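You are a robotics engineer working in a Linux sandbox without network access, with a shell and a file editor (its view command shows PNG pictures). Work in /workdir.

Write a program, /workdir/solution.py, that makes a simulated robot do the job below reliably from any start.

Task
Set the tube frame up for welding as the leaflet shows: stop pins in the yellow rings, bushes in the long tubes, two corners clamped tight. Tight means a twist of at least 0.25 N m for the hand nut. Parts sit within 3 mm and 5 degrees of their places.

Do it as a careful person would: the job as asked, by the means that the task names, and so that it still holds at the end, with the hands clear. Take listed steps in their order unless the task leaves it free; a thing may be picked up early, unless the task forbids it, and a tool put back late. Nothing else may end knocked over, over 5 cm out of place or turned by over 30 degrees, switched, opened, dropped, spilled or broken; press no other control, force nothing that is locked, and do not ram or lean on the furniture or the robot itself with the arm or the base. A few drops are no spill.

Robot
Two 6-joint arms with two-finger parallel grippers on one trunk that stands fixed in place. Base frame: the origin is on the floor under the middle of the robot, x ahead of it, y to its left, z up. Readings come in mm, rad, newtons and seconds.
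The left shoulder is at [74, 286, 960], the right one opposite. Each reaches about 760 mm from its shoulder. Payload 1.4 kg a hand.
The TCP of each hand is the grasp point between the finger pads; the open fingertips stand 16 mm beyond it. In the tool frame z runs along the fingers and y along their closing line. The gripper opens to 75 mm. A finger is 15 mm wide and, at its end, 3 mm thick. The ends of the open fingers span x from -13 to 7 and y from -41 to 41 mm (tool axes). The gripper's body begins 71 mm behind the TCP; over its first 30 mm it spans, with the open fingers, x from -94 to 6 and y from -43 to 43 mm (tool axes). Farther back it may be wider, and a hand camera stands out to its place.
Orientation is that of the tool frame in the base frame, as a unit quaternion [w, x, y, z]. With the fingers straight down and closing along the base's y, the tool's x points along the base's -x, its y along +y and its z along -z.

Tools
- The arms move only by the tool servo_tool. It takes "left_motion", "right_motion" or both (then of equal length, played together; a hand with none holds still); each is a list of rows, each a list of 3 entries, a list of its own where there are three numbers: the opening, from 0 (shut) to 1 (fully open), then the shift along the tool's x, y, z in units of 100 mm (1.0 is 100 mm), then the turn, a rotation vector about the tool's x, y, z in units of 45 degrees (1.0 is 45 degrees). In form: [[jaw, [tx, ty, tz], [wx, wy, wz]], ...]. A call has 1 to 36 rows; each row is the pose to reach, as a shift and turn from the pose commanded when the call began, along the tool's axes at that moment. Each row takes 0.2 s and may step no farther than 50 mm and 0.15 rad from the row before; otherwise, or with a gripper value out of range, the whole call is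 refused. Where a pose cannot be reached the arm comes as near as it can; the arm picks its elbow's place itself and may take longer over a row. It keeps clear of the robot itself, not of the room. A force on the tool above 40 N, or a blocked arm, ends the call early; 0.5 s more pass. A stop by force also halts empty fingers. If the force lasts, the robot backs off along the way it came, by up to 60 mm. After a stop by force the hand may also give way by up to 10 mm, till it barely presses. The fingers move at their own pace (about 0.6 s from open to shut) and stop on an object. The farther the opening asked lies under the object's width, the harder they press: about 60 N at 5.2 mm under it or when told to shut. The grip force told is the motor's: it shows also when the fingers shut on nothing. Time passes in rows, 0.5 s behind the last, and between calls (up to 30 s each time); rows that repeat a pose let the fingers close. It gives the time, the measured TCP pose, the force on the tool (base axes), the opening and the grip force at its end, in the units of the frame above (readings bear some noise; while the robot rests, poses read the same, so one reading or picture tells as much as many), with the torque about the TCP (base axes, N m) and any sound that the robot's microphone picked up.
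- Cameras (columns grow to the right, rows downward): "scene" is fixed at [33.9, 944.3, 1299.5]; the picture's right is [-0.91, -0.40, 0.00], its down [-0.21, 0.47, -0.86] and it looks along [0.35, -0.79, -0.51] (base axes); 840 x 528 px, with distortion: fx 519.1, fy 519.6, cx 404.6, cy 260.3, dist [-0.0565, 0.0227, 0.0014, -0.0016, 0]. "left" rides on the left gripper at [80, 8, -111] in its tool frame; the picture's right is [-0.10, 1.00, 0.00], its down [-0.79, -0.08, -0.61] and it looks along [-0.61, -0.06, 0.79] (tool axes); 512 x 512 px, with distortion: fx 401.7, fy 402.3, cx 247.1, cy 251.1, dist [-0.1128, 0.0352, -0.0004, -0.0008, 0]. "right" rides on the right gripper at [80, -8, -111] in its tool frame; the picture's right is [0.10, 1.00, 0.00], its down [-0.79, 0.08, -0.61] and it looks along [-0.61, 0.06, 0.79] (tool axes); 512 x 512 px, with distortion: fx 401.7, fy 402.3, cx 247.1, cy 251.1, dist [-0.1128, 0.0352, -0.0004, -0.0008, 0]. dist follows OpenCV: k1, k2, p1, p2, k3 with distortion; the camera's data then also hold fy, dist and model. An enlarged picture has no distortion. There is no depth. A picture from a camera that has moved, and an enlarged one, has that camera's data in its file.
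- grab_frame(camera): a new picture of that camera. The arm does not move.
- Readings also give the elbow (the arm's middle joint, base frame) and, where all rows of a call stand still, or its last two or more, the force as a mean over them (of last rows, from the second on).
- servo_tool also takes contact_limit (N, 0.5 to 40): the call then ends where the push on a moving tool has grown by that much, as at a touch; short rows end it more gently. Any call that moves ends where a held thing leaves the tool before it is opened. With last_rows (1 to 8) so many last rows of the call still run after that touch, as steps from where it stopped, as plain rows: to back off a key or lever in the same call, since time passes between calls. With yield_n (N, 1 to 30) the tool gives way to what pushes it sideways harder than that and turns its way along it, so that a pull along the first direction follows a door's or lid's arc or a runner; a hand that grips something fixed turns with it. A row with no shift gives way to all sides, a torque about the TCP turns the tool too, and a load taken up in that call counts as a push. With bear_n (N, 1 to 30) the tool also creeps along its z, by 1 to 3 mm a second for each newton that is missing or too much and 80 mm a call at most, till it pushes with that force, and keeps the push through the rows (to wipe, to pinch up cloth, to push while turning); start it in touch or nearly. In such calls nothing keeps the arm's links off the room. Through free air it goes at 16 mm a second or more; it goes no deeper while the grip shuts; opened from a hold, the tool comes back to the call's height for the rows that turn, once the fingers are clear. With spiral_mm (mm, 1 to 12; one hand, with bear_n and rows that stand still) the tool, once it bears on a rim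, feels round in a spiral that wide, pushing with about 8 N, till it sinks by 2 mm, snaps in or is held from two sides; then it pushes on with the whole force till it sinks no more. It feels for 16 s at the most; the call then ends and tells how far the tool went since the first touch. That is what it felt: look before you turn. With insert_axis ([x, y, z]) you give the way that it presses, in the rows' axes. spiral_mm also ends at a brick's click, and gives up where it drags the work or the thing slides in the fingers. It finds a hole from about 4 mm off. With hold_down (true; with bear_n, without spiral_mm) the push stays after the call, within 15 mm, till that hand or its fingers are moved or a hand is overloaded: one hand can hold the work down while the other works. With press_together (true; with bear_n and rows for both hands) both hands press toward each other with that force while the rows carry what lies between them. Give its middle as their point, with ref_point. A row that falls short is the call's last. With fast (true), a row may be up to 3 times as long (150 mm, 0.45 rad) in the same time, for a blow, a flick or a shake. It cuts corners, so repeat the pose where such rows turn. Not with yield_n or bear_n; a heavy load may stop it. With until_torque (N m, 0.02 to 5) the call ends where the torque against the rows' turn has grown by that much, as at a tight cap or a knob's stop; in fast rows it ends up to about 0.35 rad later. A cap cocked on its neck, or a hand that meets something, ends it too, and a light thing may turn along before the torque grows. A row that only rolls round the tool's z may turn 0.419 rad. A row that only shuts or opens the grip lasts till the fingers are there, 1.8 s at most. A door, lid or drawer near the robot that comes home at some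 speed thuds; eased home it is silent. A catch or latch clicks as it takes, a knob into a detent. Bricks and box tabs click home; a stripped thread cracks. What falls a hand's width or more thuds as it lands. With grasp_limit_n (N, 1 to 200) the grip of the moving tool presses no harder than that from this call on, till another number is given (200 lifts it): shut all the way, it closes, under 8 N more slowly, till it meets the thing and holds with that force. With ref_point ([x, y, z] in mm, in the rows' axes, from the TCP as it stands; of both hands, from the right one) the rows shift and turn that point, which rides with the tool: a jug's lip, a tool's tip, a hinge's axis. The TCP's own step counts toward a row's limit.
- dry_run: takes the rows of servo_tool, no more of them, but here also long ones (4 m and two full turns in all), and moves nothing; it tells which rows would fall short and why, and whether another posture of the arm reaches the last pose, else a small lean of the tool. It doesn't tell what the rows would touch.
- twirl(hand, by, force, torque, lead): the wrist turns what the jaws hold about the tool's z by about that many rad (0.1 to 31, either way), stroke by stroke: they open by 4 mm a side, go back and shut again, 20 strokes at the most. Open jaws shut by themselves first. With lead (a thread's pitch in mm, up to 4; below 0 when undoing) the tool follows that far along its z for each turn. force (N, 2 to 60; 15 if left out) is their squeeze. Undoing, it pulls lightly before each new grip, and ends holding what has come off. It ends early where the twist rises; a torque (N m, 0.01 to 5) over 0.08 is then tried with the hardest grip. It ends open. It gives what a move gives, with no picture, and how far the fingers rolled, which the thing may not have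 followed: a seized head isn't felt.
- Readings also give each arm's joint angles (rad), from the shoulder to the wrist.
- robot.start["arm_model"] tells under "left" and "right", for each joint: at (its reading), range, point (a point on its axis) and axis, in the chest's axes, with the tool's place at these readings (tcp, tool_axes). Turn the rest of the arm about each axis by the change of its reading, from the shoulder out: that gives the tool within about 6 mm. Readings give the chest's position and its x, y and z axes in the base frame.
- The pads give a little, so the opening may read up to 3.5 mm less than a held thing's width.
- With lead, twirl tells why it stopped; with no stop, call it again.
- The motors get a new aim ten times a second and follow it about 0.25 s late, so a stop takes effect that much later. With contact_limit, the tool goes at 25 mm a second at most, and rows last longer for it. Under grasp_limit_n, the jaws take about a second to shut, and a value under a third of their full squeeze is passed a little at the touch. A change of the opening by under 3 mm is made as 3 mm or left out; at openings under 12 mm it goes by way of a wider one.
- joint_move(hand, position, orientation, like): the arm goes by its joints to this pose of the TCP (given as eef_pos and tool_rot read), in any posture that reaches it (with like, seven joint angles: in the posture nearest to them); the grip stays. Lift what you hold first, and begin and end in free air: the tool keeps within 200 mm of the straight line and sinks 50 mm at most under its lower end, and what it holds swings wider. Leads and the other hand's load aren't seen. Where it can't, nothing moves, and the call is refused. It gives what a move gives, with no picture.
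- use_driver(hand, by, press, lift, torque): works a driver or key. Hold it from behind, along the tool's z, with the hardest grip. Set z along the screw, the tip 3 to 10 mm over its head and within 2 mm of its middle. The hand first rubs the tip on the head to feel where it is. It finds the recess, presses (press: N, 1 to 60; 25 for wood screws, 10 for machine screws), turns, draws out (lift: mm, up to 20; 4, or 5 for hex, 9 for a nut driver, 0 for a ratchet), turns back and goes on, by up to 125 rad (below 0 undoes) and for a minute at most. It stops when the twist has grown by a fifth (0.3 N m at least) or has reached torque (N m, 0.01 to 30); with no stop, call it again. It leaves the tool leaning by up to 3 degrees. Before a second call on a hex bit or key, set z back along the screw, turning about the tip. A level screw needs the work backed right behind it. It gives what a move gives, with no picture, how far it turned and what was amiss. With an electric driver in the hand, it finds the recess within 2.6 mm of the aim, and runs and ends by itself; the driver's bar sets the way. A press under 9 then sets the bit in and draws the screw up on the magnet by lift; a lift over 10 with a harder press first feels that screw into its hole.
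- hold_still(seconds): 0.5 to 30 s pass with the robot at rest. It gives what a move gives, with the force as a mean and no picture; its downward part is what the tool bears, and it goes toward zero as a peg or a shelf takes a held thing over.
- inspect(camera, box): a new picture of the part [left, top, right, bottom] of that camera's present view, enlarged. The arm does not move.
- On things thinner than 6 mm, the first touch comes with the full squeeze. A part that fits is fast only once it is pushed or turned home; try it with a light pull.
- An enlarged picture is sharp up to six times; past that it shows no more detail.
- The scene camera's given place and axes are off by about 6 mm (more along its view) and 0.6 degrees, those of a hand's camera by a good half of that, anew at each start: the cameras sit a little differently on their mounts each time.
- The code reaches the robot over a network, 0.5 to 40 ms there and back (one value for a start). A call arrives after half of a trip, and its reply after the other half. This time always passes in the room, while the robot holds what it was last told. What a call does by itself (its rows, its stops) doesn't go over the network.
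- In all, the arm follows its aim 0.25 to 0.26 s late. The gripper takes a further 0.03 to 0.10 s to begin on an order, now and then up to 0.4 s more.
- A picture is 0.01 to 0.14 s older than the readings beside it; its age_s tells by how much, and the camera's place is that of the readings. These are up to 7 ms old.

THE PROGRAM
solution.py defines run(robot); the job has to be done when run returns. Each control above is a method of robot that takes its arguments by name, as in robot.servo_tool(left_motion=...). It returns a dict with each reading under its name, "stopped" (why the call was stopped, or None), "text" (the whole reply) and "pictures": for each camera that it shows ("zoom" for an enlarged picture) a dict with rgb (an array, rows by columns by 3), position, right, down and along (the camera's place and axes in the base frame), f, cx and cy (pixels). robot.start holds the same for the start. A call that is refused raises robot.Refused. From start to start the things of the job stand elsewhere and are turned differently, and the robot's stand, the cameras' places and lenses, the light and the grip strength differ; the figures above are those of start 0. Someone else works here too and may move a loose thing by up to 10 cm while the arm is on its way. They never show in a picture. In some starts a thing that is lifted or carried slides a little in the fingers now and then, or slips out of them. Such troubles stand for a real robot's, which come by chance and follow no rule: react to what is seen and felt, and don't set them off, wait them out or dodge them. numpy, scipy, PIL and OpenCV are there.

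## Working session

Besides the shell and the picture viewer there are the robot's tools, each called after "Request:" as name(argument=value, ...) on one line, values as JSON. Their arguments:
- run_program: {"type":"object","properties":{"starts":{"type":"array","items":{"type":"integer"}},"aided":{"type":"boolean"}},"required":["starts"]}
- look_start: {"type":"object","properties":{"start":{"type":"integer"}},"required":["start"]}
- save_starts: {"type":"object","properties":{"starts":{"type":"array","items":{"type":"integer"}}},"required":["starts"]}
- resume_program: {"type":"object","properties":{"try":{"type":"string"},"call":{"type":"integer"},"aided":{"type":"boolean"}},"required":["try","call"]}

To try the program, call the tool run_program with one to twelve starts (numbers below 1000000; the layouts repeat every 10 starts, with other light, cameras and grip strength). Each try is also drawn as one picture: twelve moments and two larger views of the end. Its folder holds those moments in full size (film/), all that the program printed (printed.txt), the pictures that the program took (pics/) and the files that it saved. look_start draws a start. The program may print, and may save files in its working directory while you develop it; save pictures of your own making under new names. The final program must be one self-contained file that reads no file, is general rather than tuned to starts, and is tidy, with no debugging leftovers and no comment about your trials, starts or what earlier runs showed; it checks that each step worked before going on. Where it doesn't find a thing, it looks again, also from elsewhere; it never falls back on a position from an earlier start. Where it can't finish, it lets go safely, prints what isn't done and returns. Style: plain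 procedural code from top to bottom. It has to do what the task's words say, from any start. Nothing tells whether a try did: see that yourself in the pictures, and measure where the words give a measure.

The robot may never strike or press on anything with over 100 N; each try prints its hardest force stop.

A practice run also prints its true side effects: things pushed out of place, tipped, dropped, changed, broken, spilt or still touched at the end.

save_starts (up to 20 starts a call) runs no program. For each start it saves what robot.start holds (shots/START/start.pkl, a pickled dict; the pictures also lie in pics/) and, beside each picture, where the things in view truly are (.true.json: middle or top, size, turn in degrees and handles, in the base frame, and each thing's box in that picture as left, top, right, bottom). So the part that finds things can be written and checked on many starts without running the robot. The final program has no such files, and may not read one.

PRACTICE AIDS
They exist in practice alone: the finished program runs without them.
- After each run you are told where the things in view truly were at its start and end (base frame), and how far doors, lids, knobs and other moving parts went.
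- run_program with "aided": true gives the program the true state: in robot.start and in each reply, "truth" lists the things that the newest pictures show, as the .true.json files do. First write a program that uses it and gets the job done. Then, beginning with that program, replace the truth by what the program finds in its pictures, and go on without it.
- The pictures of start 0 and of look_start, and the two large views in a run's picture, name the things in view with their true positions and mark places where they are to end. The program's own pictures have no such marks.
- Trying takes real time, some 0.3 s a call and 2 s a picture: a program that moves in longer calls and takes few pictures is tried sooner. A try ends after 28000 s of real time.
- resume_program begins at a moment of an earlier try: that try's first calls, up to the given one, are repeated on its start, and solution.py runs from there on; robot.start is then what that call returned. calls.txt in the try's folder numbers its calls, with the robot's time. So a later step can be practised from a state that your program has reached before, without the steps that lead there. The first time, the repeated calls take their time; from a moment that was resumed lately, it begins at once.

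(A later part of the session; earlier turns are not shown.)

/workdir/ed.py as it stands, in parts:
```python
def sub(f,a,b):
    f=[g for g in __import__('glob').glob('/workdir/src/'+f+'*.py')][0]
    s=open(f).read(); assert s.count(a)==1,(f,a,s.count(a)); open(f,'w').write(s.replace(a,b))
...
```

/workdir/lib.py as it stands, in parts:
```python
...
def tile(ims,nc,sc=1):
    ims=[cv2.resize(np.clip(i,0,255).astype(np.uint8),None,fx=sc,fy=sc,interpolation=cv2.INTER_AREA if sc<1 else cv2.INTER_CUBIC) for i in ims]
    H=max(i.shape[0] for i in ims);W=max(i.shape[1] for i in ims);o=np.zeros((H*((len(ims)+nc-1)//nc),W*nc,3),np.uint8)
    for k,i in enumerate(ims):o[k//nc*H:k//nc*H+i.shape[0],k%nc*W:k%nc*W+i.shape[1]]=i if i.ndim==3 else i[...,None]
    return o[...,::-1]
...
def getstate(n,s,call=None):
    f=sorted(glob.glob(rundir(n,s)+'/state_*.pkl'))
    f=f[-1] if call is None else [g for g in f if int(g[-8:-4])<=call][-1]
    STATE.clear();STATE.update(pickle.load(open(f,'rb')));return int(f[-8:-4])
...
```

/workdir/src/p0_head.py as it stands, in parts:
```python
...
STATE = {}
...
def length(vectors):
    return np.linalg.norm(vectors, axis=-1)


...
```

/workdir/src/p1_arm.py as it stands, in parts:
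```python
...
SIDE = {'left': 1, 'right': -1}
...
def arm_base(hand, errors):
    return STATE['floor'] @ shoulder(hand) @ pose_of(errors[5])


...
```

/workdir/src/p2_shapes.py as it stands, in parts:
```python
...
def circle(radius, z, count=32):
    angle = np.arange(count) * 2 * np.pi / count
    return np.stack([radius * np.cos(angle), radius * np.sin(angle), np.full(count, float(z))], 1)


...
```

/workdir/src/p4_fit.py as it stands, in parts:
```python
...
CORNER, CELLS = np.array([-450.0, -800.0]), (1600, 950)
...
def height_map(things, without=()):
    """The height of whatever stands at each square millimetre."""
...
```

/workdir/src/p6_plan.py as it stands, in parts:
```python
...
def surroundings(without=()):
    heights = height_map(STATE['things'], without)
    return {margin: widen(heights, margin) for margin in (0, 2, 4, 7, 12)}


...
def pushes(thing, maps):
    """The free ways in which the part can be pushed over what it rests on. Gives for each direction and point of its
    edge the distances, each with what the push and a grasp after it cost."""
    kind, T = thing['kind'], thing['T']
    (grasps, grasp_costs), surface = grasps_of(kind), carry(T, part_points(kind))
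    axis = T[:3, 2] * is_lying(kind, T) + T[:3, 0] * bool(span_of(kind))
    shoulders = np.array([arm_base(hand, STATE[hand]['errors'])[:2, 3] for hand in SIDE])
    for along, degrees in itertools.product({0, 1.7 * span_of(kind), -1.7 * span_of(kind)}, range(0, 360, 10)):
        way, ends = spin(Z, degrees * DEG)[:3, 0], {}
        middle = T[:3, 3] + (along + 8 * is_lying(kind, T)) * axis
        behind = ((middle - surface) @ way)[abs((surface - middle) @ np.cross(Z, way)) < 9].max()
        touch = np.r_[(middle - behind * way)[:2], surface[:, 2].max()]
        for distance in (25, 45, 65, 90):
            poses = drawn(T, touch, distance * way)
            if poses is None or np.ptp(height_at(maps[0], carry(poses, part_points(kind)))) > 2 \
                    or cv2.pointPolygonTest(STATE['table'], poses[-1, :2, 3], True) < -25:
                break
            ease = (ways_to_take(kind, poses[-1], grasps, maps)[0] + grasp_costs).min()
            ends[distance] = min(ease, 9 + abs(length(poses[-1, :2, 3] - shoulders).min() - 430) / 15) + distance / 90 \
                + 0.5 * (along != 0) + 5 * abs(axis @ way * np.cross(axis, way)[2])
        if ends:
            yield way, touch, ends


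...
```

```bash
cd /workdir && cat src/p5*.py; cat t58.py; cat dbg.py; cat lib.py; cat v.sh; cat ed.py
```

```text
def radius_of(kind):
    return length(np.vstack(SHAPES[kind]['solids'])[:, :2]).max()


def best_views(views, kind, T, heights, count=3):
    views = [view for view in views if length(view['camera'][:3, 3] - T[:3, 3]) < 700
             and abs(pixels(view, T[None, :3, 3]) - 280).max() < 400]
    worth = np.array([outline(view, kind, T, heights)[3] / length(view['camera'][:3, 3] - T[:3, 3]) ** 2
                      for view in views])
    return [views[index] for index in np.argsort(-worth)[:count] if worth[index] > 0.12 * worth.max()]


def slide(views, kind, T, offsets, step, heights):
    """The best of the poses that the offsets make of T, and how well it fits all the views."""
    total, count = np.zeros(len(offsets)), 10.0
    for view in views:
        points, normals, tints, _ = outline(view, kind, T, heights)
        if len(points):
            every = slice(None, None, 1 + len(points) // 70)
            uv = pixels(view, points[every] + offsets[:, None])
            gap = max(1.5, 0.8 * step * view['K'][0, 0] / length(view['camera'][:3, 3] - T[:3, 3]))
            total += (contrast(view, uv, normals[every], tints[every], gap) * visible(view, uv)).sum(1)
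            count += uv.shape[1]
    return total.max() / count, shift(offsets[total.argmax()]) @ T


def square(radius, step, first=X, second=Y):
    line = np.arange(-round(radius / step), round(radius / step) + 1) * step
    return (line[:, None, None] * first + line[:, None] * second).reshape(-1, 3)


def doubt_of(kind, T, across, height):
    """The spread for a part that rests on something and may be shifted and turned on it."""
    round_part = SHAPES[kind]['period'] == 0 and abs(T[2, 2]) > 0.9
    return [across, across, height, 1e-4, 1e-4, 1e-4 if round_part else 3 / radius_of(kind)]


def spot_again(view, thing):
    """Like locate for one close view, which may be a flat one: there a wrong height looks like a long way off."""
    kind, T, heights = thing['kind'], thing['T'], height_map(STATE['things'], [thing])
    ray = unit(T[:3, 3] - view['camera'][:3, 3])
    across = unit(np.cross(ray, Z))
    up = np.cross(across, ray)
    T = slide([view], kind, T, square(8, 2, across, up * [1, 1, 0.3] / (up ** 2 @ [1, 1, 0.3])), 2, heights)[1]
    T = refine([view], kind, T, shift(T[:3, 3]), doubt_of(kind, T, 2, 1.1), heights)
    return match(view, kind, T, heights)[0], T


def locate(views, kind, guesses, radius, heights):
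    """The part's pose near one of the guesses, each a (bonus, pose), and its score of about 1 for a clear fit."""
    views = best_views(views, kind, guesses[0][1], heights)
    if not views:
        return 0.0, guesses[0][1]
    slid = sorted(((bonus, *slide(views, kind, T, square(radius, 3), 3, heights)) for bonus, T in guesses),
                  key=lambda found: -found[0] - found[1])
    results = []
    for bonus, _, T in slid[:4]:
        fits = [refine([view], kind, T, shift(T[:3, 3]), doubt_of(kind, T, 2.5, 0.7), heights) for view in views]
        scores, shown = np.array([match(view, kind, fit, heights) for view, fit in zip(views, fits)]).T
        best = fits[np.argmax(scores * np.minimum(shown, 0.7) - 0.03 * np.arange(len(fits)))]
        best[2, 3] = T[2, 3]
        results.append((bonus + scores @ shown / (shown.sum() + 0.08), bonus, best))
    score, bonus, T = max(results, key=lambda found: found[0])
    return score - bonus, T


def ways_to_rest(kind, spot, yaw, support):
    """Guesses for a part seen at the spot; yaw is known for long parts only. Rare ways have a malus."""
    shape, guesses = SHAPES[kind], []
    rests = shape['rests'] + [(0, shape['rests'][0][1] - shape['shank'])] if 'shank' in shape and support > TABLE \
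        else shape['rests']
    for roll, middle in rests:
        if radius_of(kind) > 40:
            yaws = yaw + np.add.outer([0, np.pi][:shape['period'] // 180], np.array([-4, 0, 4]) / radius_of(kind))
        else:
            yaws = np.arange(0, max(shape['period'], 1) if roll % 180 == 0 else 360, 15) * DEG
        bonus = 0 if roll == 0 or ('shank' in shape and roll < 180) else -0.08
        guesses += [(bonus, shift([*spot[:2], support + middle]) @ spin(Z, angle) @ spin(X, roll * DEG))
                    for angle in yaws.ravel()]
    return guesses


def likeness(rgb, seen, kind):
    """How much each cell of a top view, 3 mm wide, looks like the part."""
    shape, grey = SHAPES[kind], rgb @ BRIGHT
    hue, colourful, _ = cv2.split(cv2.cvtColor(np.maximum(rgb, 1), cv2.COLOR_RGB2HSV))
    if shape['hue'] is not None:
        return np.exp(-(((hue - shape['hue'] + 180) % 360 - 180) / 14) ** 2) * np.clip(colourful * 5 - 1.5, 0, 1)
    kernel = cv2.getStructuringElement(cv2.MORPH_ELLIPSE, (17, 17))
    if kind == 'pin':
        ground = cv2.morphologyEx((grey * seen).astype(np.float32), cv2.MORPH_CLOSE, kernel)
        return np.clip((1 - grey / (ground + 1) - 0.1) / 0.3, 0, 1) * np.clip(4 - colourful * 7, 0, 1)
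    ground = cv2.morphologyEx(np.where(seen, grey, 255).astype(np.float32), cv2.MORPH_OPEN, kernel)
    return np.clip((grey / (ground + 1) - 1.05) / 0.25, 0, 1) * np.clip(3 - colourful * 7, 0, 1)


def likely_spots(views, kind, heights, near, within):
    """Places whose look from above resembles the part, the best first, as (spot, yaw, support)."""
    xs, ys = np.arange(-270, 420, 3.0), np.arange(-690, 690, 3.0)
    cells = np.stack(np.broadcast_arrays(xs, ys[:, None], 0.0), -1)
    size, long_part, peaks = int(radius_of(kind) / 3) + 6, radius_of(kind) > 40, []
    cover = height_at(heights, cells)
    level = height_at(height_map([thing for thing in STATE['things'] if thing['kind'] != 'leaflet']), cells)
    for support in (TABLE, 0.0, 25.0):
        fit_to_bear = (abs(level - support) < 6) & (cover < support + 6) & (length(cells[..., :2] - near[:2]) < within)
        if not fit_to_bear.any():
            continue
        top = support + (24 if 'shank' in SHAPES[kind] else 2 * SHAPES[kind]['rests'][0][1])
        total, weight = np.zeros(cells.shape[:2]), 0.02
        for view in views:
            uv, ray = pixels(view, cells + top * Z), view['camera'][:3, 3] - cells - top * Z
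            seen = visible(view, uv) & (length(ray) < 700)
            if seen.any():
                worth = seen * (300 / length(ray)) ** 3
                total, weight = total + worth * likeness(colours_at(view, uv), seen, kind), weight + worth
        picture = (total / weight).astype(np.float32)
        yaws = np.arange(0, np.pi, 5 / radius_of(kind)) if long_part else np.zeros(1)
        answers = []
        for yaw in yaws:
            stencil = np.zeros((2 * size + 1,) * 2, np.float32)
            corners = carry(spin(Z, yaw), np.vstack(SHAPES[kind]['solids']))[:, :2] / 3 + size
            cv2.fillConvexPoly(stencil, cv2.convexHull(np.round(corners).astype(np.int32)), 1)
            rim = cv2.dilate(stencil, np.ones((9, 9))) - cv2.dilate(stencil, np.ones((3, 3)))
            stencil = stencil / stencil.sum() - 0.7 * rim / rim.sum()
            if kind == 'washer':
                stencil[size - 1:size + 2, size - 1:size + 2] -= 0.5 / 9
            answers.append(cv2.filter2D(picture, -1, stencil))
        answer = np.max(answers, 0) * fit_to_bear
        answer[(cells[..., 0] < -215) | (abs(cells[..., 1]) > 620)] *= 0.4
        for _ in range(80):
            row, column = np.unravel_index(answer.argmax(), answer.shape)
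            spot, worth = cells[row, column], answer[row, column]
            if worth < 0.1:
                break
            peaks.append((worth, spot, yaws[np.argmax([a[row, column] for a in answers])], level[row, column]))
            answer[max(0, row - 6):row + 7, max(0, column - 6):column + 7] = 0
    return [peak[1:] for peak in sorted(peaks, key=lambda peak: -peak[0])]


def discover(views, kind, wanted, near, within, sure=0.8):
    """Add up to the wanted number of clear finds of this kind to the things. Gives the doubtful ones, best first."""
    things, doubtful = STATE['things'], []
    heights = height_map(things)
    for spot, yaw, support in likely_spots(views, kind, heights, near, within)[:70 if kind == 'pin' else 20]:
        if height_at(heights, spot) > support + 8:
            continue
        score, T = locate(views, kind, ways_to_rest(kind, spot, yaw, support), 21, heights)
        thing = part(kind, T, score=score)
        sunk = height_at(heights, T[:3, 3]) - np.vstack(solids_of(thing))[:, 2].min()
        if score < 0.55 or not -4 < sunk < 4 + SHAPES[kind].get('shank', 0) * (support > TABLE and T[2, 2] > 0.9):
            continue
        if score < sure:
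            doubtful += [thing] * all(length((other['T'] - T)[:3, 3]) > 15 for other in doubtful)
            continue
        things.append(thing)
        heights, wanted = height_map(things), wanted - 1
        if not wanted:
            return []
    doubtful = [thing for thing in doubtful if height_at(heights, thing['T'][:3, 3]) < thing['T'][2, 3] + 8]
    return sorted(doubtful, key=lambda thing: -thing['score'])


def find_leaflet(views):
    T = shift([220, 0, TABLE + 6])
    views = best_views(views, 'leaflet', T, None, 6)
    for radius, step, yaws in ((130, 12, np.arange(-28, 29, 4)), (12, 3, np.arange(-3, 4))):
        score, T = max((slide(views, 'leaflet', T @ spin(Z, yaw * DEG), square(radius, step), step, None)
                        for yaw in yaws), key=lambda found: found[0])
    return [part('leaflet', T, score=score)] if score > 0.4 else []


from lib import *
def describe(m):
    f = lambda T: '%d/%d' % (np.degrees(np.arccos(np.clip(-(T @ m['grasp'])[2, 2],-1,1))) * -np.sign((T @ m['grasp'])[2, 0] + 1e-6), np.degrees(np.arcsin((T @ m['grasp'])[2, 1])))
    return '%s %.1f take %.1f [%s>%s gaps %s]' % (m['hand'], m['cost'], m['take'],f(m['taken']), f(m['left']), m['gaps'])
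cases=[(41,271,'pin',(16,-329)),(42,840,'pin',(252,-454)),(42,1276,'washer',(263,-405)),(43,797,'pin',(194,-95)),(45,1082,'bush',(62,-201)),(46,274,'pin',(218,-358)),(46,547,'bar',(182,-181)),(47,505,'bar',(334,-338)),(48,918,'washer',(303,-297)),(49,374,'pin',(-105,-284)),(49,793,'nut',(248,-228))]
s,c,k,p=cases[int(sys.argv[1])]
getstate(20,s,c);STATE['setbacks']=0
t=min([t for t in STATE['things'] if t['kind']==k],key=lambda t:length(t['T'][:2,3]-p))
out='%d %s %s\n'%(s,k,t['T'][:3,3].round())
for it in range(3):
    t0=time.process_time()
    m=plan_move(t,open_goals(k),True)
    out+='   move %s (%.0fs)\n'%(m and describe(m),time.process_time()-t0)
    if m and m['take']<4.5: break
    t0=time.process_time()
    d=plan_drag(t)
    if not d: out+='   no drag\n';break
    out+='   drag %s cost %.1f ease %.1f depth %.0f way %s touch %s angles %s endlean %.0f (%.0fs)\n'%(d['hand'],d['cost'],d['ease'],d['depth'],d['way'][:2].round(),(d['touch']-t['T'][:3,3]).round(),d['angles'],np.degrees(np.arccos(-d['stroke'][-1,2,2]*.99999)),time.process_time()-t0)
    t['T']=drawn(t['T'],d['touch'],d['way'])[-1]
print(out,end='')


# ---- development only
import pickle, time, os, traceback
np.set_printoptions(precision=2, suppress=True, linewidth=200)
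LOG = dict(moves=[], views=[], calls=0, t=0, pics=0)
def say(*a):
    with open('log.txt', 'a') as f: print('[%d %.0fs %s]' % (LOG['calls'], LOG['t'], time.strftime('%M:%S')), *[round(float(x), 2) if isinstance(x, (float, np.floating)) else x for x in a], file=f)
def log_move(hand, commands, reply):
    a = STATE[hand]
    LOG['moves'].append(dict(hand=hand, call=LOG['calls'], before=a['command'], commands=commands, read=a['read'], held=a['held'] and a['held']['kind'], force=reply[hand + '_wrist_force'], torque=reply[hand + '_ft_torque'], width=a['width'], jaw=a['jaw'], stopped=reply['stopped'], t=reply['t']))
    if reply['stopped'] or 'short' in reply['text'] or 'heard' in reply['text'] or 'sound' in reply['text']: say('REPLY', ' | '.join(l for l in reply['text'].split('\n') if not l.startswith(('left_', 'right_', 'chest', 't:')))[:400])
def log_view(view):
    view['call'] = LOG['calls']; LOG['views'].append(view)
    if len(LOG['views']) > 2: LOG['views'][-3] = light(LOG['views'][-3])
def light(view):
    return {k: v for k, v in view.items() if k not in ('rgb', 'frame', 'free')}
def checkpoint(tag):
    S = {k: v for k, v in STATE.items() if k not in ('robot', 'views')}
    pickle.dump(S, open('state_%04d.pkl' % LOG['calls'], 'wb')); say('checkpoint', tag)
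    flush()
def flush():
    pickle.dump(dict(moves=LOG['moves'], views=[light(v) for v in LOG['views']]), open('log.pkl', 'wb'))
def off(hand, tool, point=10 * Z):
    T = tool_now(hand); d = carry(T, [point])[0] - carry(tool, [point])[0]
    x = tool[:3, 1] * [1, 1, 0]; x /= length(x)
    return np.r_[d @ np.cross(x, Z), d @ x, d[2], step_of(inverse(tool) @ T)[3:] / DEG]
def describe(m):
    f = lambda T: '%d/%d' % (np.degrees(np.arccos(np.clip(-(T @ m['grasp'])[2, 2], -1, 1))) * -np.sign((T @ m['grasp'])[2, 0] + 1e-6), np.degrees(np.arcsin(np.clip((T @ m['grasp'])[2, 1], -1, 1))))
    return '%s %.1f [%s>%s gaps %s]' % (m['hand'], m['cost'], f(m['taken']), f(m['left']), m['gaps'])
def resume(robot, path, calls):
    STATE.update(pickle.load(open(path, 'rb'))); STATE['robot'] = robot; LOG['calls'] = calls; note(robot.start)
T0 = time.time(); CAP = [5400, 1500]
class Counted:
    def __init__(self, robot): self.r = robot; self.start = robot.start; self.Refused = robot.Refused
    def __getattr__(self, name):
        def call(**k):
            if os.path.exists('/workdir/STOP') or os.path.exists('STOP') or time.time() - T0 > CAP[0] or LOG['calls'] > CAP[1]: raise KeyboardInterrupt('cap')
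            r = getattr(self.r, name)(**k); LOG['calls'] += 1; LOG['t'] = r.get('t', LOG['t']); LOG['last'] = r
            return r
        return call
_run = run
def run(robot):
    try: _run(Counted(robot))
    except BaseException: say(traceback.format_exc()); print(traceback.format_exc()[-600:])
    checkpoint('end')
    import resource; say('memory', resource.getrusage(0).ru_maxrss // 1000, 'cpu', time.process_time(), 'real', time.time() - T0)
import pickle,json,glob,time,sys,os
for _f in sorted(glob.glob('/workdir/src/p*.py')): exec(compile(open(_f).read(),_f,'exec'))
np.set_printoptions(precision=2,suppress=True,linewidth=220)
def tcp(r,h):
    w,x,y,z=r[h+'_tool_rot'];T=shift(r[h+'_eef_pos']);T[:3,:3]=Rotation.from_quat([x,y,z,w]).as_matrix();return T
def mk(p,R):
    T=shift(p);T[:3,:3]=R;return T
def load(f):
    p=json.load(open(f+'.json'));p['rgb']=cv2.imread(f+'.png')[...,::-1].copy();return p
def readcam(p):
    R=np.stack([p['right'],p['down'],p['along']],1);u,_,v=np.linalg.svd(R);return mk(p['position'],u@v)
def truth(s):
    T={}
    for c in('scene','left','right'):
        for t in json.load(open(f'/workdir/shots/{s}/pics/000_{c}.true.json'))['things']: T[(t['name'],tuple(t['centre']))]=t
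    return list(T.values())
def kind_of(n): return n if 'tube' in n else n.split()[-1]
def tile(ims,nc,sc=1):
    ims=[cv2.resize(np.clip(i,0,255).astype(np.uint8),None,fx=sc,fy=sc,interpolation=cv2.INTER_AREA if sc<1 else cv2.INTER_CUBIC) for i in ims]
    H=max(i.shape[0] for i in ims);W=max(i.shape[1] for i in ims);o=np.zeros((H*((len(ims)+nc-1)//nc),W*nc,3),np.uint8)
    for k,i in enumerate(ims):o[k//nc*H:k//nc*H+i.shape[0],k%nc*W:k%nc*W+i.shape[1]]=i if i.ndim==3 else i[...,None]
    return o[...,::-1]
def loadv(s):
    S,V=pickle.load(open(f'/tmp/v{s}.pkl','rb'));STATE.clear();STATE.update(S)
    return V
def mosaic(V,z,x0=-420,x1=420,y0=-760,y1=760,cell=1.5,best=True):
    xs=np.arange(x1,x0,-cell);ys=np.arange(y1,y0,-cell);P=np.stack(np.broadcast_arrays(xs[:,None],ys[None],z+0.),-1);acc=0;W=0
    for v in V:
        uv=pixels(v,P);d=P-v['camera'][:3,3];w=visible(v,uv)*(-d[...,2]/length(d))**(12 if best else 1)*(d@v['camera'][:3,2]>0)
        acc=acc+w[...,None]*colours_at(v,uv);W=W+w
    return acc/np.maximum(W,1e-12)[...,None]
PLATE={0:(480,100),1:(380,-200),2:(530,50),3:(480,100),4:(530,50),5:(430,100),6:(480,100),7:(380,-200),8:(480,100),9:(530,50)}
def draw(v,kind,T,heights=None,im=None,sc=1,col=(0,255,0)):
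    p,n,t,_=outline(v,kind,T,heights)
    for a in pixels(v,p): cv2.circle(im,tuple(np.round(((a+.5)*sc-.5)*16).astype(int)),12,col,-1,cv2.LINE_AA,4)
def crop(v,kind,T,heights=None,size=150,mm=None):
    c=pixels(v,T[None,:3,3])[0];r=v['K'][0,0]*(mm or np.abs(np.vstack(SHAPES[kind]['solids'])).max()*1.3+8)/length(T[:3,3]-v['camera'][:3,3]);s=size/2/r
    M=np.array([[s,0,size/2-s*c[0]],[0,s,size/2-s*c[1]]]);im=np.clip(255*(np.maximum(cv2.warpAffine(v['rgb']/FINE,M,(size,size),flags=cv2.INTER_CUBIC),0)/255)**.7,0,255).astype(np.uint8)
    p,n,t,_=outline(v,kind,T,heights)
    for a in pixels(v,p): cv2.circle(im,tuple(np.round((M@[*a,1])*16).astype(int).tolist()),10,(0,255,0),-1,cv2.LINE_AA,4)
    return im
def fileview(f,h='right',width=75):
    p=load(f);return make_view(h,p,unchain(inverse(shoulder(h))@readcam(p)@inverse(MOUNT[h])),0.,width)
def snap_to(v,k,T0,H=None,r=12,gap=3.):
    p,n,ti,_=outline(v,k,T0,H);d=np.stack(np.meshgrid(np.arange(-r,r+.1,1.),np.arange(-r,r+.1,1.),[0]),-1).reshape(-1,3)
    return shift(d[contrast(v,pixels(v,p+d[:,None]),n,ti,gap).mean(1).argmax()])@T0
def rundir(n,s): return '/workdir/runs/%03d_start%d'%(n,s)
def getstate(n,s,call=None):
    f=sorted(glob.glob(rundir(n,s)+'/state_*.pkl'))
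    f=f[-1] if call is None else [g for g in f if int(g[-8:-4])<=call][-1]
    STATE.clear();STATE.update(pickle.load(open(f,'rb')));return int(f[-8:-4])
def getlog(n,s):
    L=pickle.load(open(rundir(n,s)+'/log.pkl','rb'))
    for i,v in enumerate(L['views']): v.setdefault('index',i+1-len(L['views']))
    return L
def getview(n,s,lv):
    f=sorted([g for g in glob.glob(rundir(n,s)+'/pics/*.png') if '/000_' not in g],key=lambda g:int(os.path.basename(g).split('_')[0]))[lv['index']-1][:-4]
    v=make_view(lv['hand'],load(f),lv['q'],lv['drive'],lv['width']);v['call']=lv['call'];v['model']=v['camera'];v['logged']=lv['camera'];return v
def versus(s,things):
    TR=truth(s%10);o={}
    for p in things:
        k=p['kind'];tr=[t for t in TR if kind_of(t['name'])==k];c=p['T'][:3,3]+[*PLATE[s%10],774];t=min(tr,key=lambda t:length(t['centre']-c)) if tr else None
        e=length(t['centre']-c) if t else 99
        o.setdefault(k,[]).append('%.2f:%s%s'%(p.get('score',0),'%.0f'%e if e<20 else '(%d,%d)'%tuple(p['T'][:2,3]),'' if p['T'][2,2]>.9 else 'L%.1f'%p['T'][2,2])+('!' if e<20 and (t['tilt']>5)!=(p['T'][2,2]<.9) else ''))
    return ' | '.join(k[:5]+' '+' '.join(v) for k,v in o.items())
def getviews(n,s,lo=0,hi=10**6):
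    V=[]
    for lv in getlog(n,s)['views']:
        if lo<=lv['call']<=hi: v=getview(n,s,lv);v['camera']=v['logged'];V.append(v)
    return V
def pic(v): return np.clip(255*(np.maximum(v['rgb']/FINE,0)/255)**.7,0,255).astype(np.uint8)
#!/bin/bash
# v.sh run start lo hi [exclude-regex]
awk -v lo=$3 -v hi=$4 '/^\[/{c=substr($1,2)+0; if(c>=lo&&c<=hi){$2="";$3="";print}}' /workdir/runs/$(printf %03d $1)_start$2/log.txt | grep -v -E "checkpoint|${5:-zzzz}" | sed 's/np.float64//; s/\([0-9]\.[0-9][0-9]\)[0-9]*/\1/g; s/[a-z]* joints allow a turn[^|]*//' | tr -s ' ' | cut -c1-${6:-140}
def sub(f,a,b):
    f=[g for g in __import__('glob').glob('/workdir/src/'+f+'*.py')][0]
    s=open(f).read(); assert s.count(a)==1,(f,a,s.count(a)); open(f,'w').write(s.replace(a,b))
def cut(f,a,z,b):
    f=[g for g in __import__('glob').glob('/workdir/src/'+f+'*.py')][0]
    s=open(f).read(); assert s.count(a)==1,(f,a,s.count(a)); i=s.index(a); j=s.index(z,i+1) if z else len(s); open(f,'w').write(s[:i]+b+s[j:])
```

```bash
cd /workdir && python3 - <<'E'
from ed import *
sub('p6',"[abs((surface - middle) @ np.cross(Z, way)) < 9].max()","[abs((surface - middle) @ np.cross(Z, way)) < 12].max()")
E
time (seq 0 10 | OMP_NUM_THREADS=1 xargs -P 2 -n1 python3 t58.py 2>&1 | cut -c1-200)
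```

```text
41 pin [  16. -329.  -22.]
   move None (0s)
   drag right cost 2.7 ease 0.6 depth 8 way [-9. 23.] touch [ -3. -14.  12.] angles [290.   0. -90.] endlean 0 (3s)
   move right 3.1 take 1.9 [50/0>-39/0 gaps [8, 8]] (0s)
42 pin [ 253. -455.  -22.]
   move None (0s)
   drag right cost 31.9 ease 26.4 depth 8 way [-69.  58.] touch [ 10. -17.  12.] angles [ 10.  65. -75.] endlean 38 (0s)
   move None (0s)
   drag right cost 24.1 ease 23.5 depth 24 way [ -4. -25.] touch [ 3. 20. 12.] angles [  0.  40. -90.] endlean 40 (2s)
   move None (0s)
   drag right cost 24.0 ease 23.4 depth 24 way [ -4. -25.] touch [ 3. 20. 12.] angles [  0.  40. -75.] endlean 40 (2s)
42 washer [ 263. -405.  -30.]
   move None (0s)
   drag right cost 30.7 ease 29.0 depth 8 way [ -0. -25.] touch [ 0. 13.  4.] angles [  0.  60. -90.] endlean 60 (1s)
   move None (0s)
   drag right cost 31.0 ease 29.3 depth 8 way [ -0. -25.] touch [ 0. 13.  4.] angles [  0.  60. -90.] endlean 60 (1s)
   move None (0s)
   drag right cost 31.6 ease 29.3 depth 8 way [ 4. 25.] touch [ -2. -13.   4.] angles [340.  60.  90.] endlean 60 (0s)
43 pin [194. -95. -22.]
   move None (0s)
   drag right cost 27.5 ease 23.4 depth 8 way [-34.  29.] touch [15. -2. 12.] angles [ 50.  55. -45.] endlean 42 (1s)
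   move None (0s)
   drag left cost 24.4 ease 23.9 depth 24 way [-13. -22.] touch [12. 18. 12.] angles [340.  35. -90.] endlean 35 (3s)
   move None (0s)
   drag left cost 25.4 ease 24.7 depth 24 way [ -0. -25.] touch [ 5. 22. 12.] angles [300.  40.  45.] endlean 40 (2s)
45 bush [  62. -201.  -23.]
   move None (0s)
   drag right cost 11.4 ease 11.2 depth 24 way [-65.   0.] touch [15.  8. 15.] angles [ 0. 15.  0.] endlean 15 (0s)
   move None (0s)
   drag right cost 2.4 ease 1.9 depth 24 way [ 42. -15.] touch [-11.  12.  15.] angles [100.  20.  45.] endlean 20 (3s)
   move right 5.6 take 0.8 [20/0>21/0 gaps [5, 8]] (3s)
46 bar [ 182. -181.  -27.]
   move None (0s)
   drag right cost 6.3 ease 5.3 depth 14 way [-45.   0.] touch [ 18. -39.   7.] angles [ 0. 40. 90.] endlean 27 (3s)
   move right 4.6 take 3.6 [38/-6>38/0 gaps [5, 8]] (1s)
46 pin [ 218. -358.  -22.]
   move None (0s)
   drag right cost 22.3 ease 21.1 depth 24 way [-50. -42.] touch [ 4. 14. 12.] angles [340.  50.  60.] endlean 31 (1s)
   move None (0s)
   drag right cost 5.2 ease 4.8 depth 24 way [ -0. -90.] touch [-5. 22. 12.] angles [ 20.  25. -75.] endlean 25 (2s)
   move right 6.1 take 1.4 [40/0>-49/0 gaps [8, 8]] (2s)
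48 washer [ 303. -297.  -30.]
   move None (0s)
   drag right cost 29.5 ease 27.1 depth 8 way [-29.  34.] touch [  8. -10.   4.] angles [ 30.  60. -60.] endlean 60 (1s)
   move None (0s)
   drag right cost 6.9 ease 2.4 depth 8 way [-90.   0.] touch [13.  0.  4.] angles [ 50.  60. -75.] endlean 33 (1s)
   move right 2.7 take 1.4 [38/0>38/0 gaps [5, 8]] (0s)
47 bar [ 335. -339.  -27.]
   move None (0s)
   drag right cost 10.7 ease 8.9 depth 8 way [-61.  22.] touch [  4. -43.   7.] angles [340.  55. -90.] endlean 55 (2s)
   move right 8.7 take 6.9 [42/-12>41/0 gaps [3, 5]] (1s)
   drag right cost 6.2 ease 5.5 depth 14 way [25. -4.] touch [ 4. 25.  7.] angles [  0.  45. 105.] endlean 45 (1s)
   move right 4.4 take 2.2 [46/0>47/0 gaps [5, 5]] (1s)
49 nut [ 249. -229.  -19.]
   move None (0s)
   drag right cost 6.1 ease 2.3 depth 8 way [-58. -69.] touch [13. 15. 15.] angles [350.  65.  75.] endlean 38 (1s)
   move right 4.9 take 1.4 [46/0>47/0 gaps [8, 8]] (1s)
49 pin [-106. -285.  -22.]
   move None (0s)
   drag right cost 1.1 ease 1.1 depth 24 way [39. 22.] touch [-18. -11.  12.] angles [240.   0. 120.] endlean 0 (6s)
   move right 5.5 take 0.3 [0/0>0/0 gaps [8, 8]] (3s)
real	0m28.606s
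user	0m50.321s
sys	0m2.739s
```

```bash
cd /workdir && cat > t59.py <<'E'
from lib import *
cases=[(42,840,'pin',(252,-454)),(42,1276,'washer',(263,-405)),(43,797,'pin',(194,-95))]
ims=[]
for s,c,k,p in cases:
    getstate(20,s,c);STATE['setbacks']=0
    t=min([t for t in STATE['things'] if t['kind']==k],key=lambda t:length(t['T'][:2,3]-p))
    H=height_map(STATE['things'])
    im=cv2.applyColorMap(np.uint8(np.clip((H+34)*3,0,255)),cv2.COLORMAP_JET)[...,::-1].copy()
    cv2.polylines(im,[np.int32(STATE['table'][:,0]-CORNER)],True,(255,255,255),1)
    cv2.circle(im,tuple(np.int32(t['T'][:2,3]-CORNER).tolist()),22,(255,0,255),1)
    for h in SIDE:
        b=arm_base(h,STATE[h]['errors'])[:2,3]
        for r in (690,760): cv2.circle(im,tuple(np.int32(b-CORNER).tolist()),r,(255,255,0),1)
    ims.append(im[200:1000,250:850].transpose(1,0,2)[::-1,::-1])
    maps=surroundings([t])
    print(s,k,t['T'][:3,3],t['T'][:3,2])
    for way,touch,ends in pushes(t,maps):
        print('  ',int(round(np.degrees(np.arctan2(way[1],way[0])))),{a:round(b,1) for a,b in ends.items()})
cv2.imwrite('/tmp/m.png',tile(ims,3,0.8))
E
python3 t59.py | sed 's/np.float64//g'
```

```text
42 pin [ 252.92 -454.71  -22.  ] [-0.19 -0.98 -0.  ]
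   0 {25: (31.1)}
   10 {25: (31.8)}
   20 {25: (32.2)}
   30 {25: (32.4)}
   40 {25: (32.1)}
   120 {25: (30.0), 45: (29.5), 65: (28.9), 90: (28.3)}
   130 {25: (29.8), 45: (29.0), 65: (28.3), 90: (27.4)}
   140 {25: (29.3), 45: (28.4), 65: (27.5), 90: (26.4)}
   150 {25: (28.6), 45: (27.5), 65: (26.5), 90: (25.3)}
   160 {25: (27.7), 45: (26.6), 65: (25.5), 90: (24.2)}
   170 {25: (27.0), 45: (25.9), 65: (24.8), 90: (23.4)}
   180 {25: (27.9), 45: (26.8), 65: (25.7), 90: (24.3)}
   -170 {25: (28.7), 45: (27.6), 65: (26.6), 90: (25.3)}
   -160 {25: (29.3), 45: (28.4), 65: (27.5), 90: (26.3)}
   -150 {25: (29.7), 45: (28.9), 65: (28.2), 90: (27.2)}
   -140 {25: (29.9), 45: (29.3), 65: (28.7), 90: (28.0)}
   -130 {25: (29.8), 45: (29.4)}
   -120 {25: (29.5)}
   -110 {25: (29.0)}
   -100 {25: (28.6)}
   -90 {25: (29.8)}
   -80 {25: (30.8)}
   -70 {25: (31.6)}
   -10 {25: (30.3)}
42 washer [ 263.12 -405.39  -29.5 ] [-0. -0.  1.]
   0 {25: (30.5)}
   10 {25: (30.5)}
   20 {25: (30.4)}
   30 {25: (30.3)}
   40 {25: (30.1)}
   50 {25: (29.9)}
   60 {25: (29.6)}
   70 {25: (29.4), 45: (30.0)}
   80 {25: (29.1), 45: (29.5), 65: (29.9), 90: (30.6)}
   90 {25: (28.8), 45: (29.0), 65: (29.2), 90: (29.5)}
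   100 {25: (28.5), 45: (28.4), 65: (28.4), 90: (28.5)}
   110 {25: (28.2), 45: (27.9), 65: (27.7), 90: (27.5)}
   120 {25: (28.0), 45: (27.5), 65: (27.0), 90: (26.5)}
   130 {25: (27.7), 45: (27.1), 65: (26.4), 90: (25.6)}
   140 {25: (27.5), 45: (26.7), 65: (25.9), 90: (2.3)}
   150 {25: (27.4), 45: (26.4), 65: (25.5), 90: (2.2)}
   160 {25: (27.3), 45: (26.2), 65: (4.2), 90: (2.1)}
   170 {25: (27.2), 45: (26.1), 65: (4.1), 90: (2.1)}
   180 {25: (27.2), 45: (26.1), 65: (4.1), 90: (2.6)}
   -170 {25: (27.3), 45: (26.2), 65: (4.2), 90: (2.1)}
   -160 {25: (27.4), 45: (26.4), 65: (4.3), 90: (2.2)}
   -150 {25: (27.5), 45: (26.7), 65: (5.6), 90: (2.3)}
   -140 {25: (27.7), 45: (27.0), 65: (26.3), 90: (2.6)}
   -130 {25: (27.9), 45: (27.4), 65: (26.9), 90: (3.4)}
   -120 {25: (28.2), 45: (27.9), 65: (27.6), 90: (27.3)}
   -110 {25: (28.5), 45: (28.4), 65: (28.4), 90: (28.4)}
   -100 {25: (28.8), 45: (28.9), 65: (29.1)}
   -90 {25: (29.0), 45: (29.4), 65: (29.9)}
   -80 {25: (29.3), 45: (29.9)}
   -70 {25: (29.6), 45: (30.4)}
   -60 {25: (29.8)}
   -50 {25: (30.1)}
   -40 {25: (30.3)}
   -30 {25: (30.4)}
   -20 {25: (30.5)}
   -10 {25: (30.5)}
43 pin [194.39 -95.19 -22.  ] [0.67 0.75 0.  ]
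   80 {25: (27.7)}
   90 {25: (27.7), 45: (27.4), 65: (27.1), 90: (26.9)}
   100 {25: (27.4), 45: (26.9), 65: (26.4), 90: (25.9)}
   110 {25: (26.8), 45: (26.1), 65: (25.5), 90: (24.6)}
   120 {25: (26.0), 45: (25.2), 65: (24.3), 90: (23.3)}
   130 {25: (25.1), 45: (24.1), 65: (23.2)}
   140 {25: (24.4), 45: (23.4)}
   150 {25: (25.2), 45: (24.1)}
   160 {25: (26.0), 45: (24.9)}
   170 {25: (7.4), 45: (25.5)}
   180 {25: (26.5), 45: (25.6)}
   -170 {25: (26.4), 45: (25.3)}
   -160 {25: (26.0), 45: (24.9)}
   -90 {25: (27.3)}
   -80 {25: (27.5)}
```

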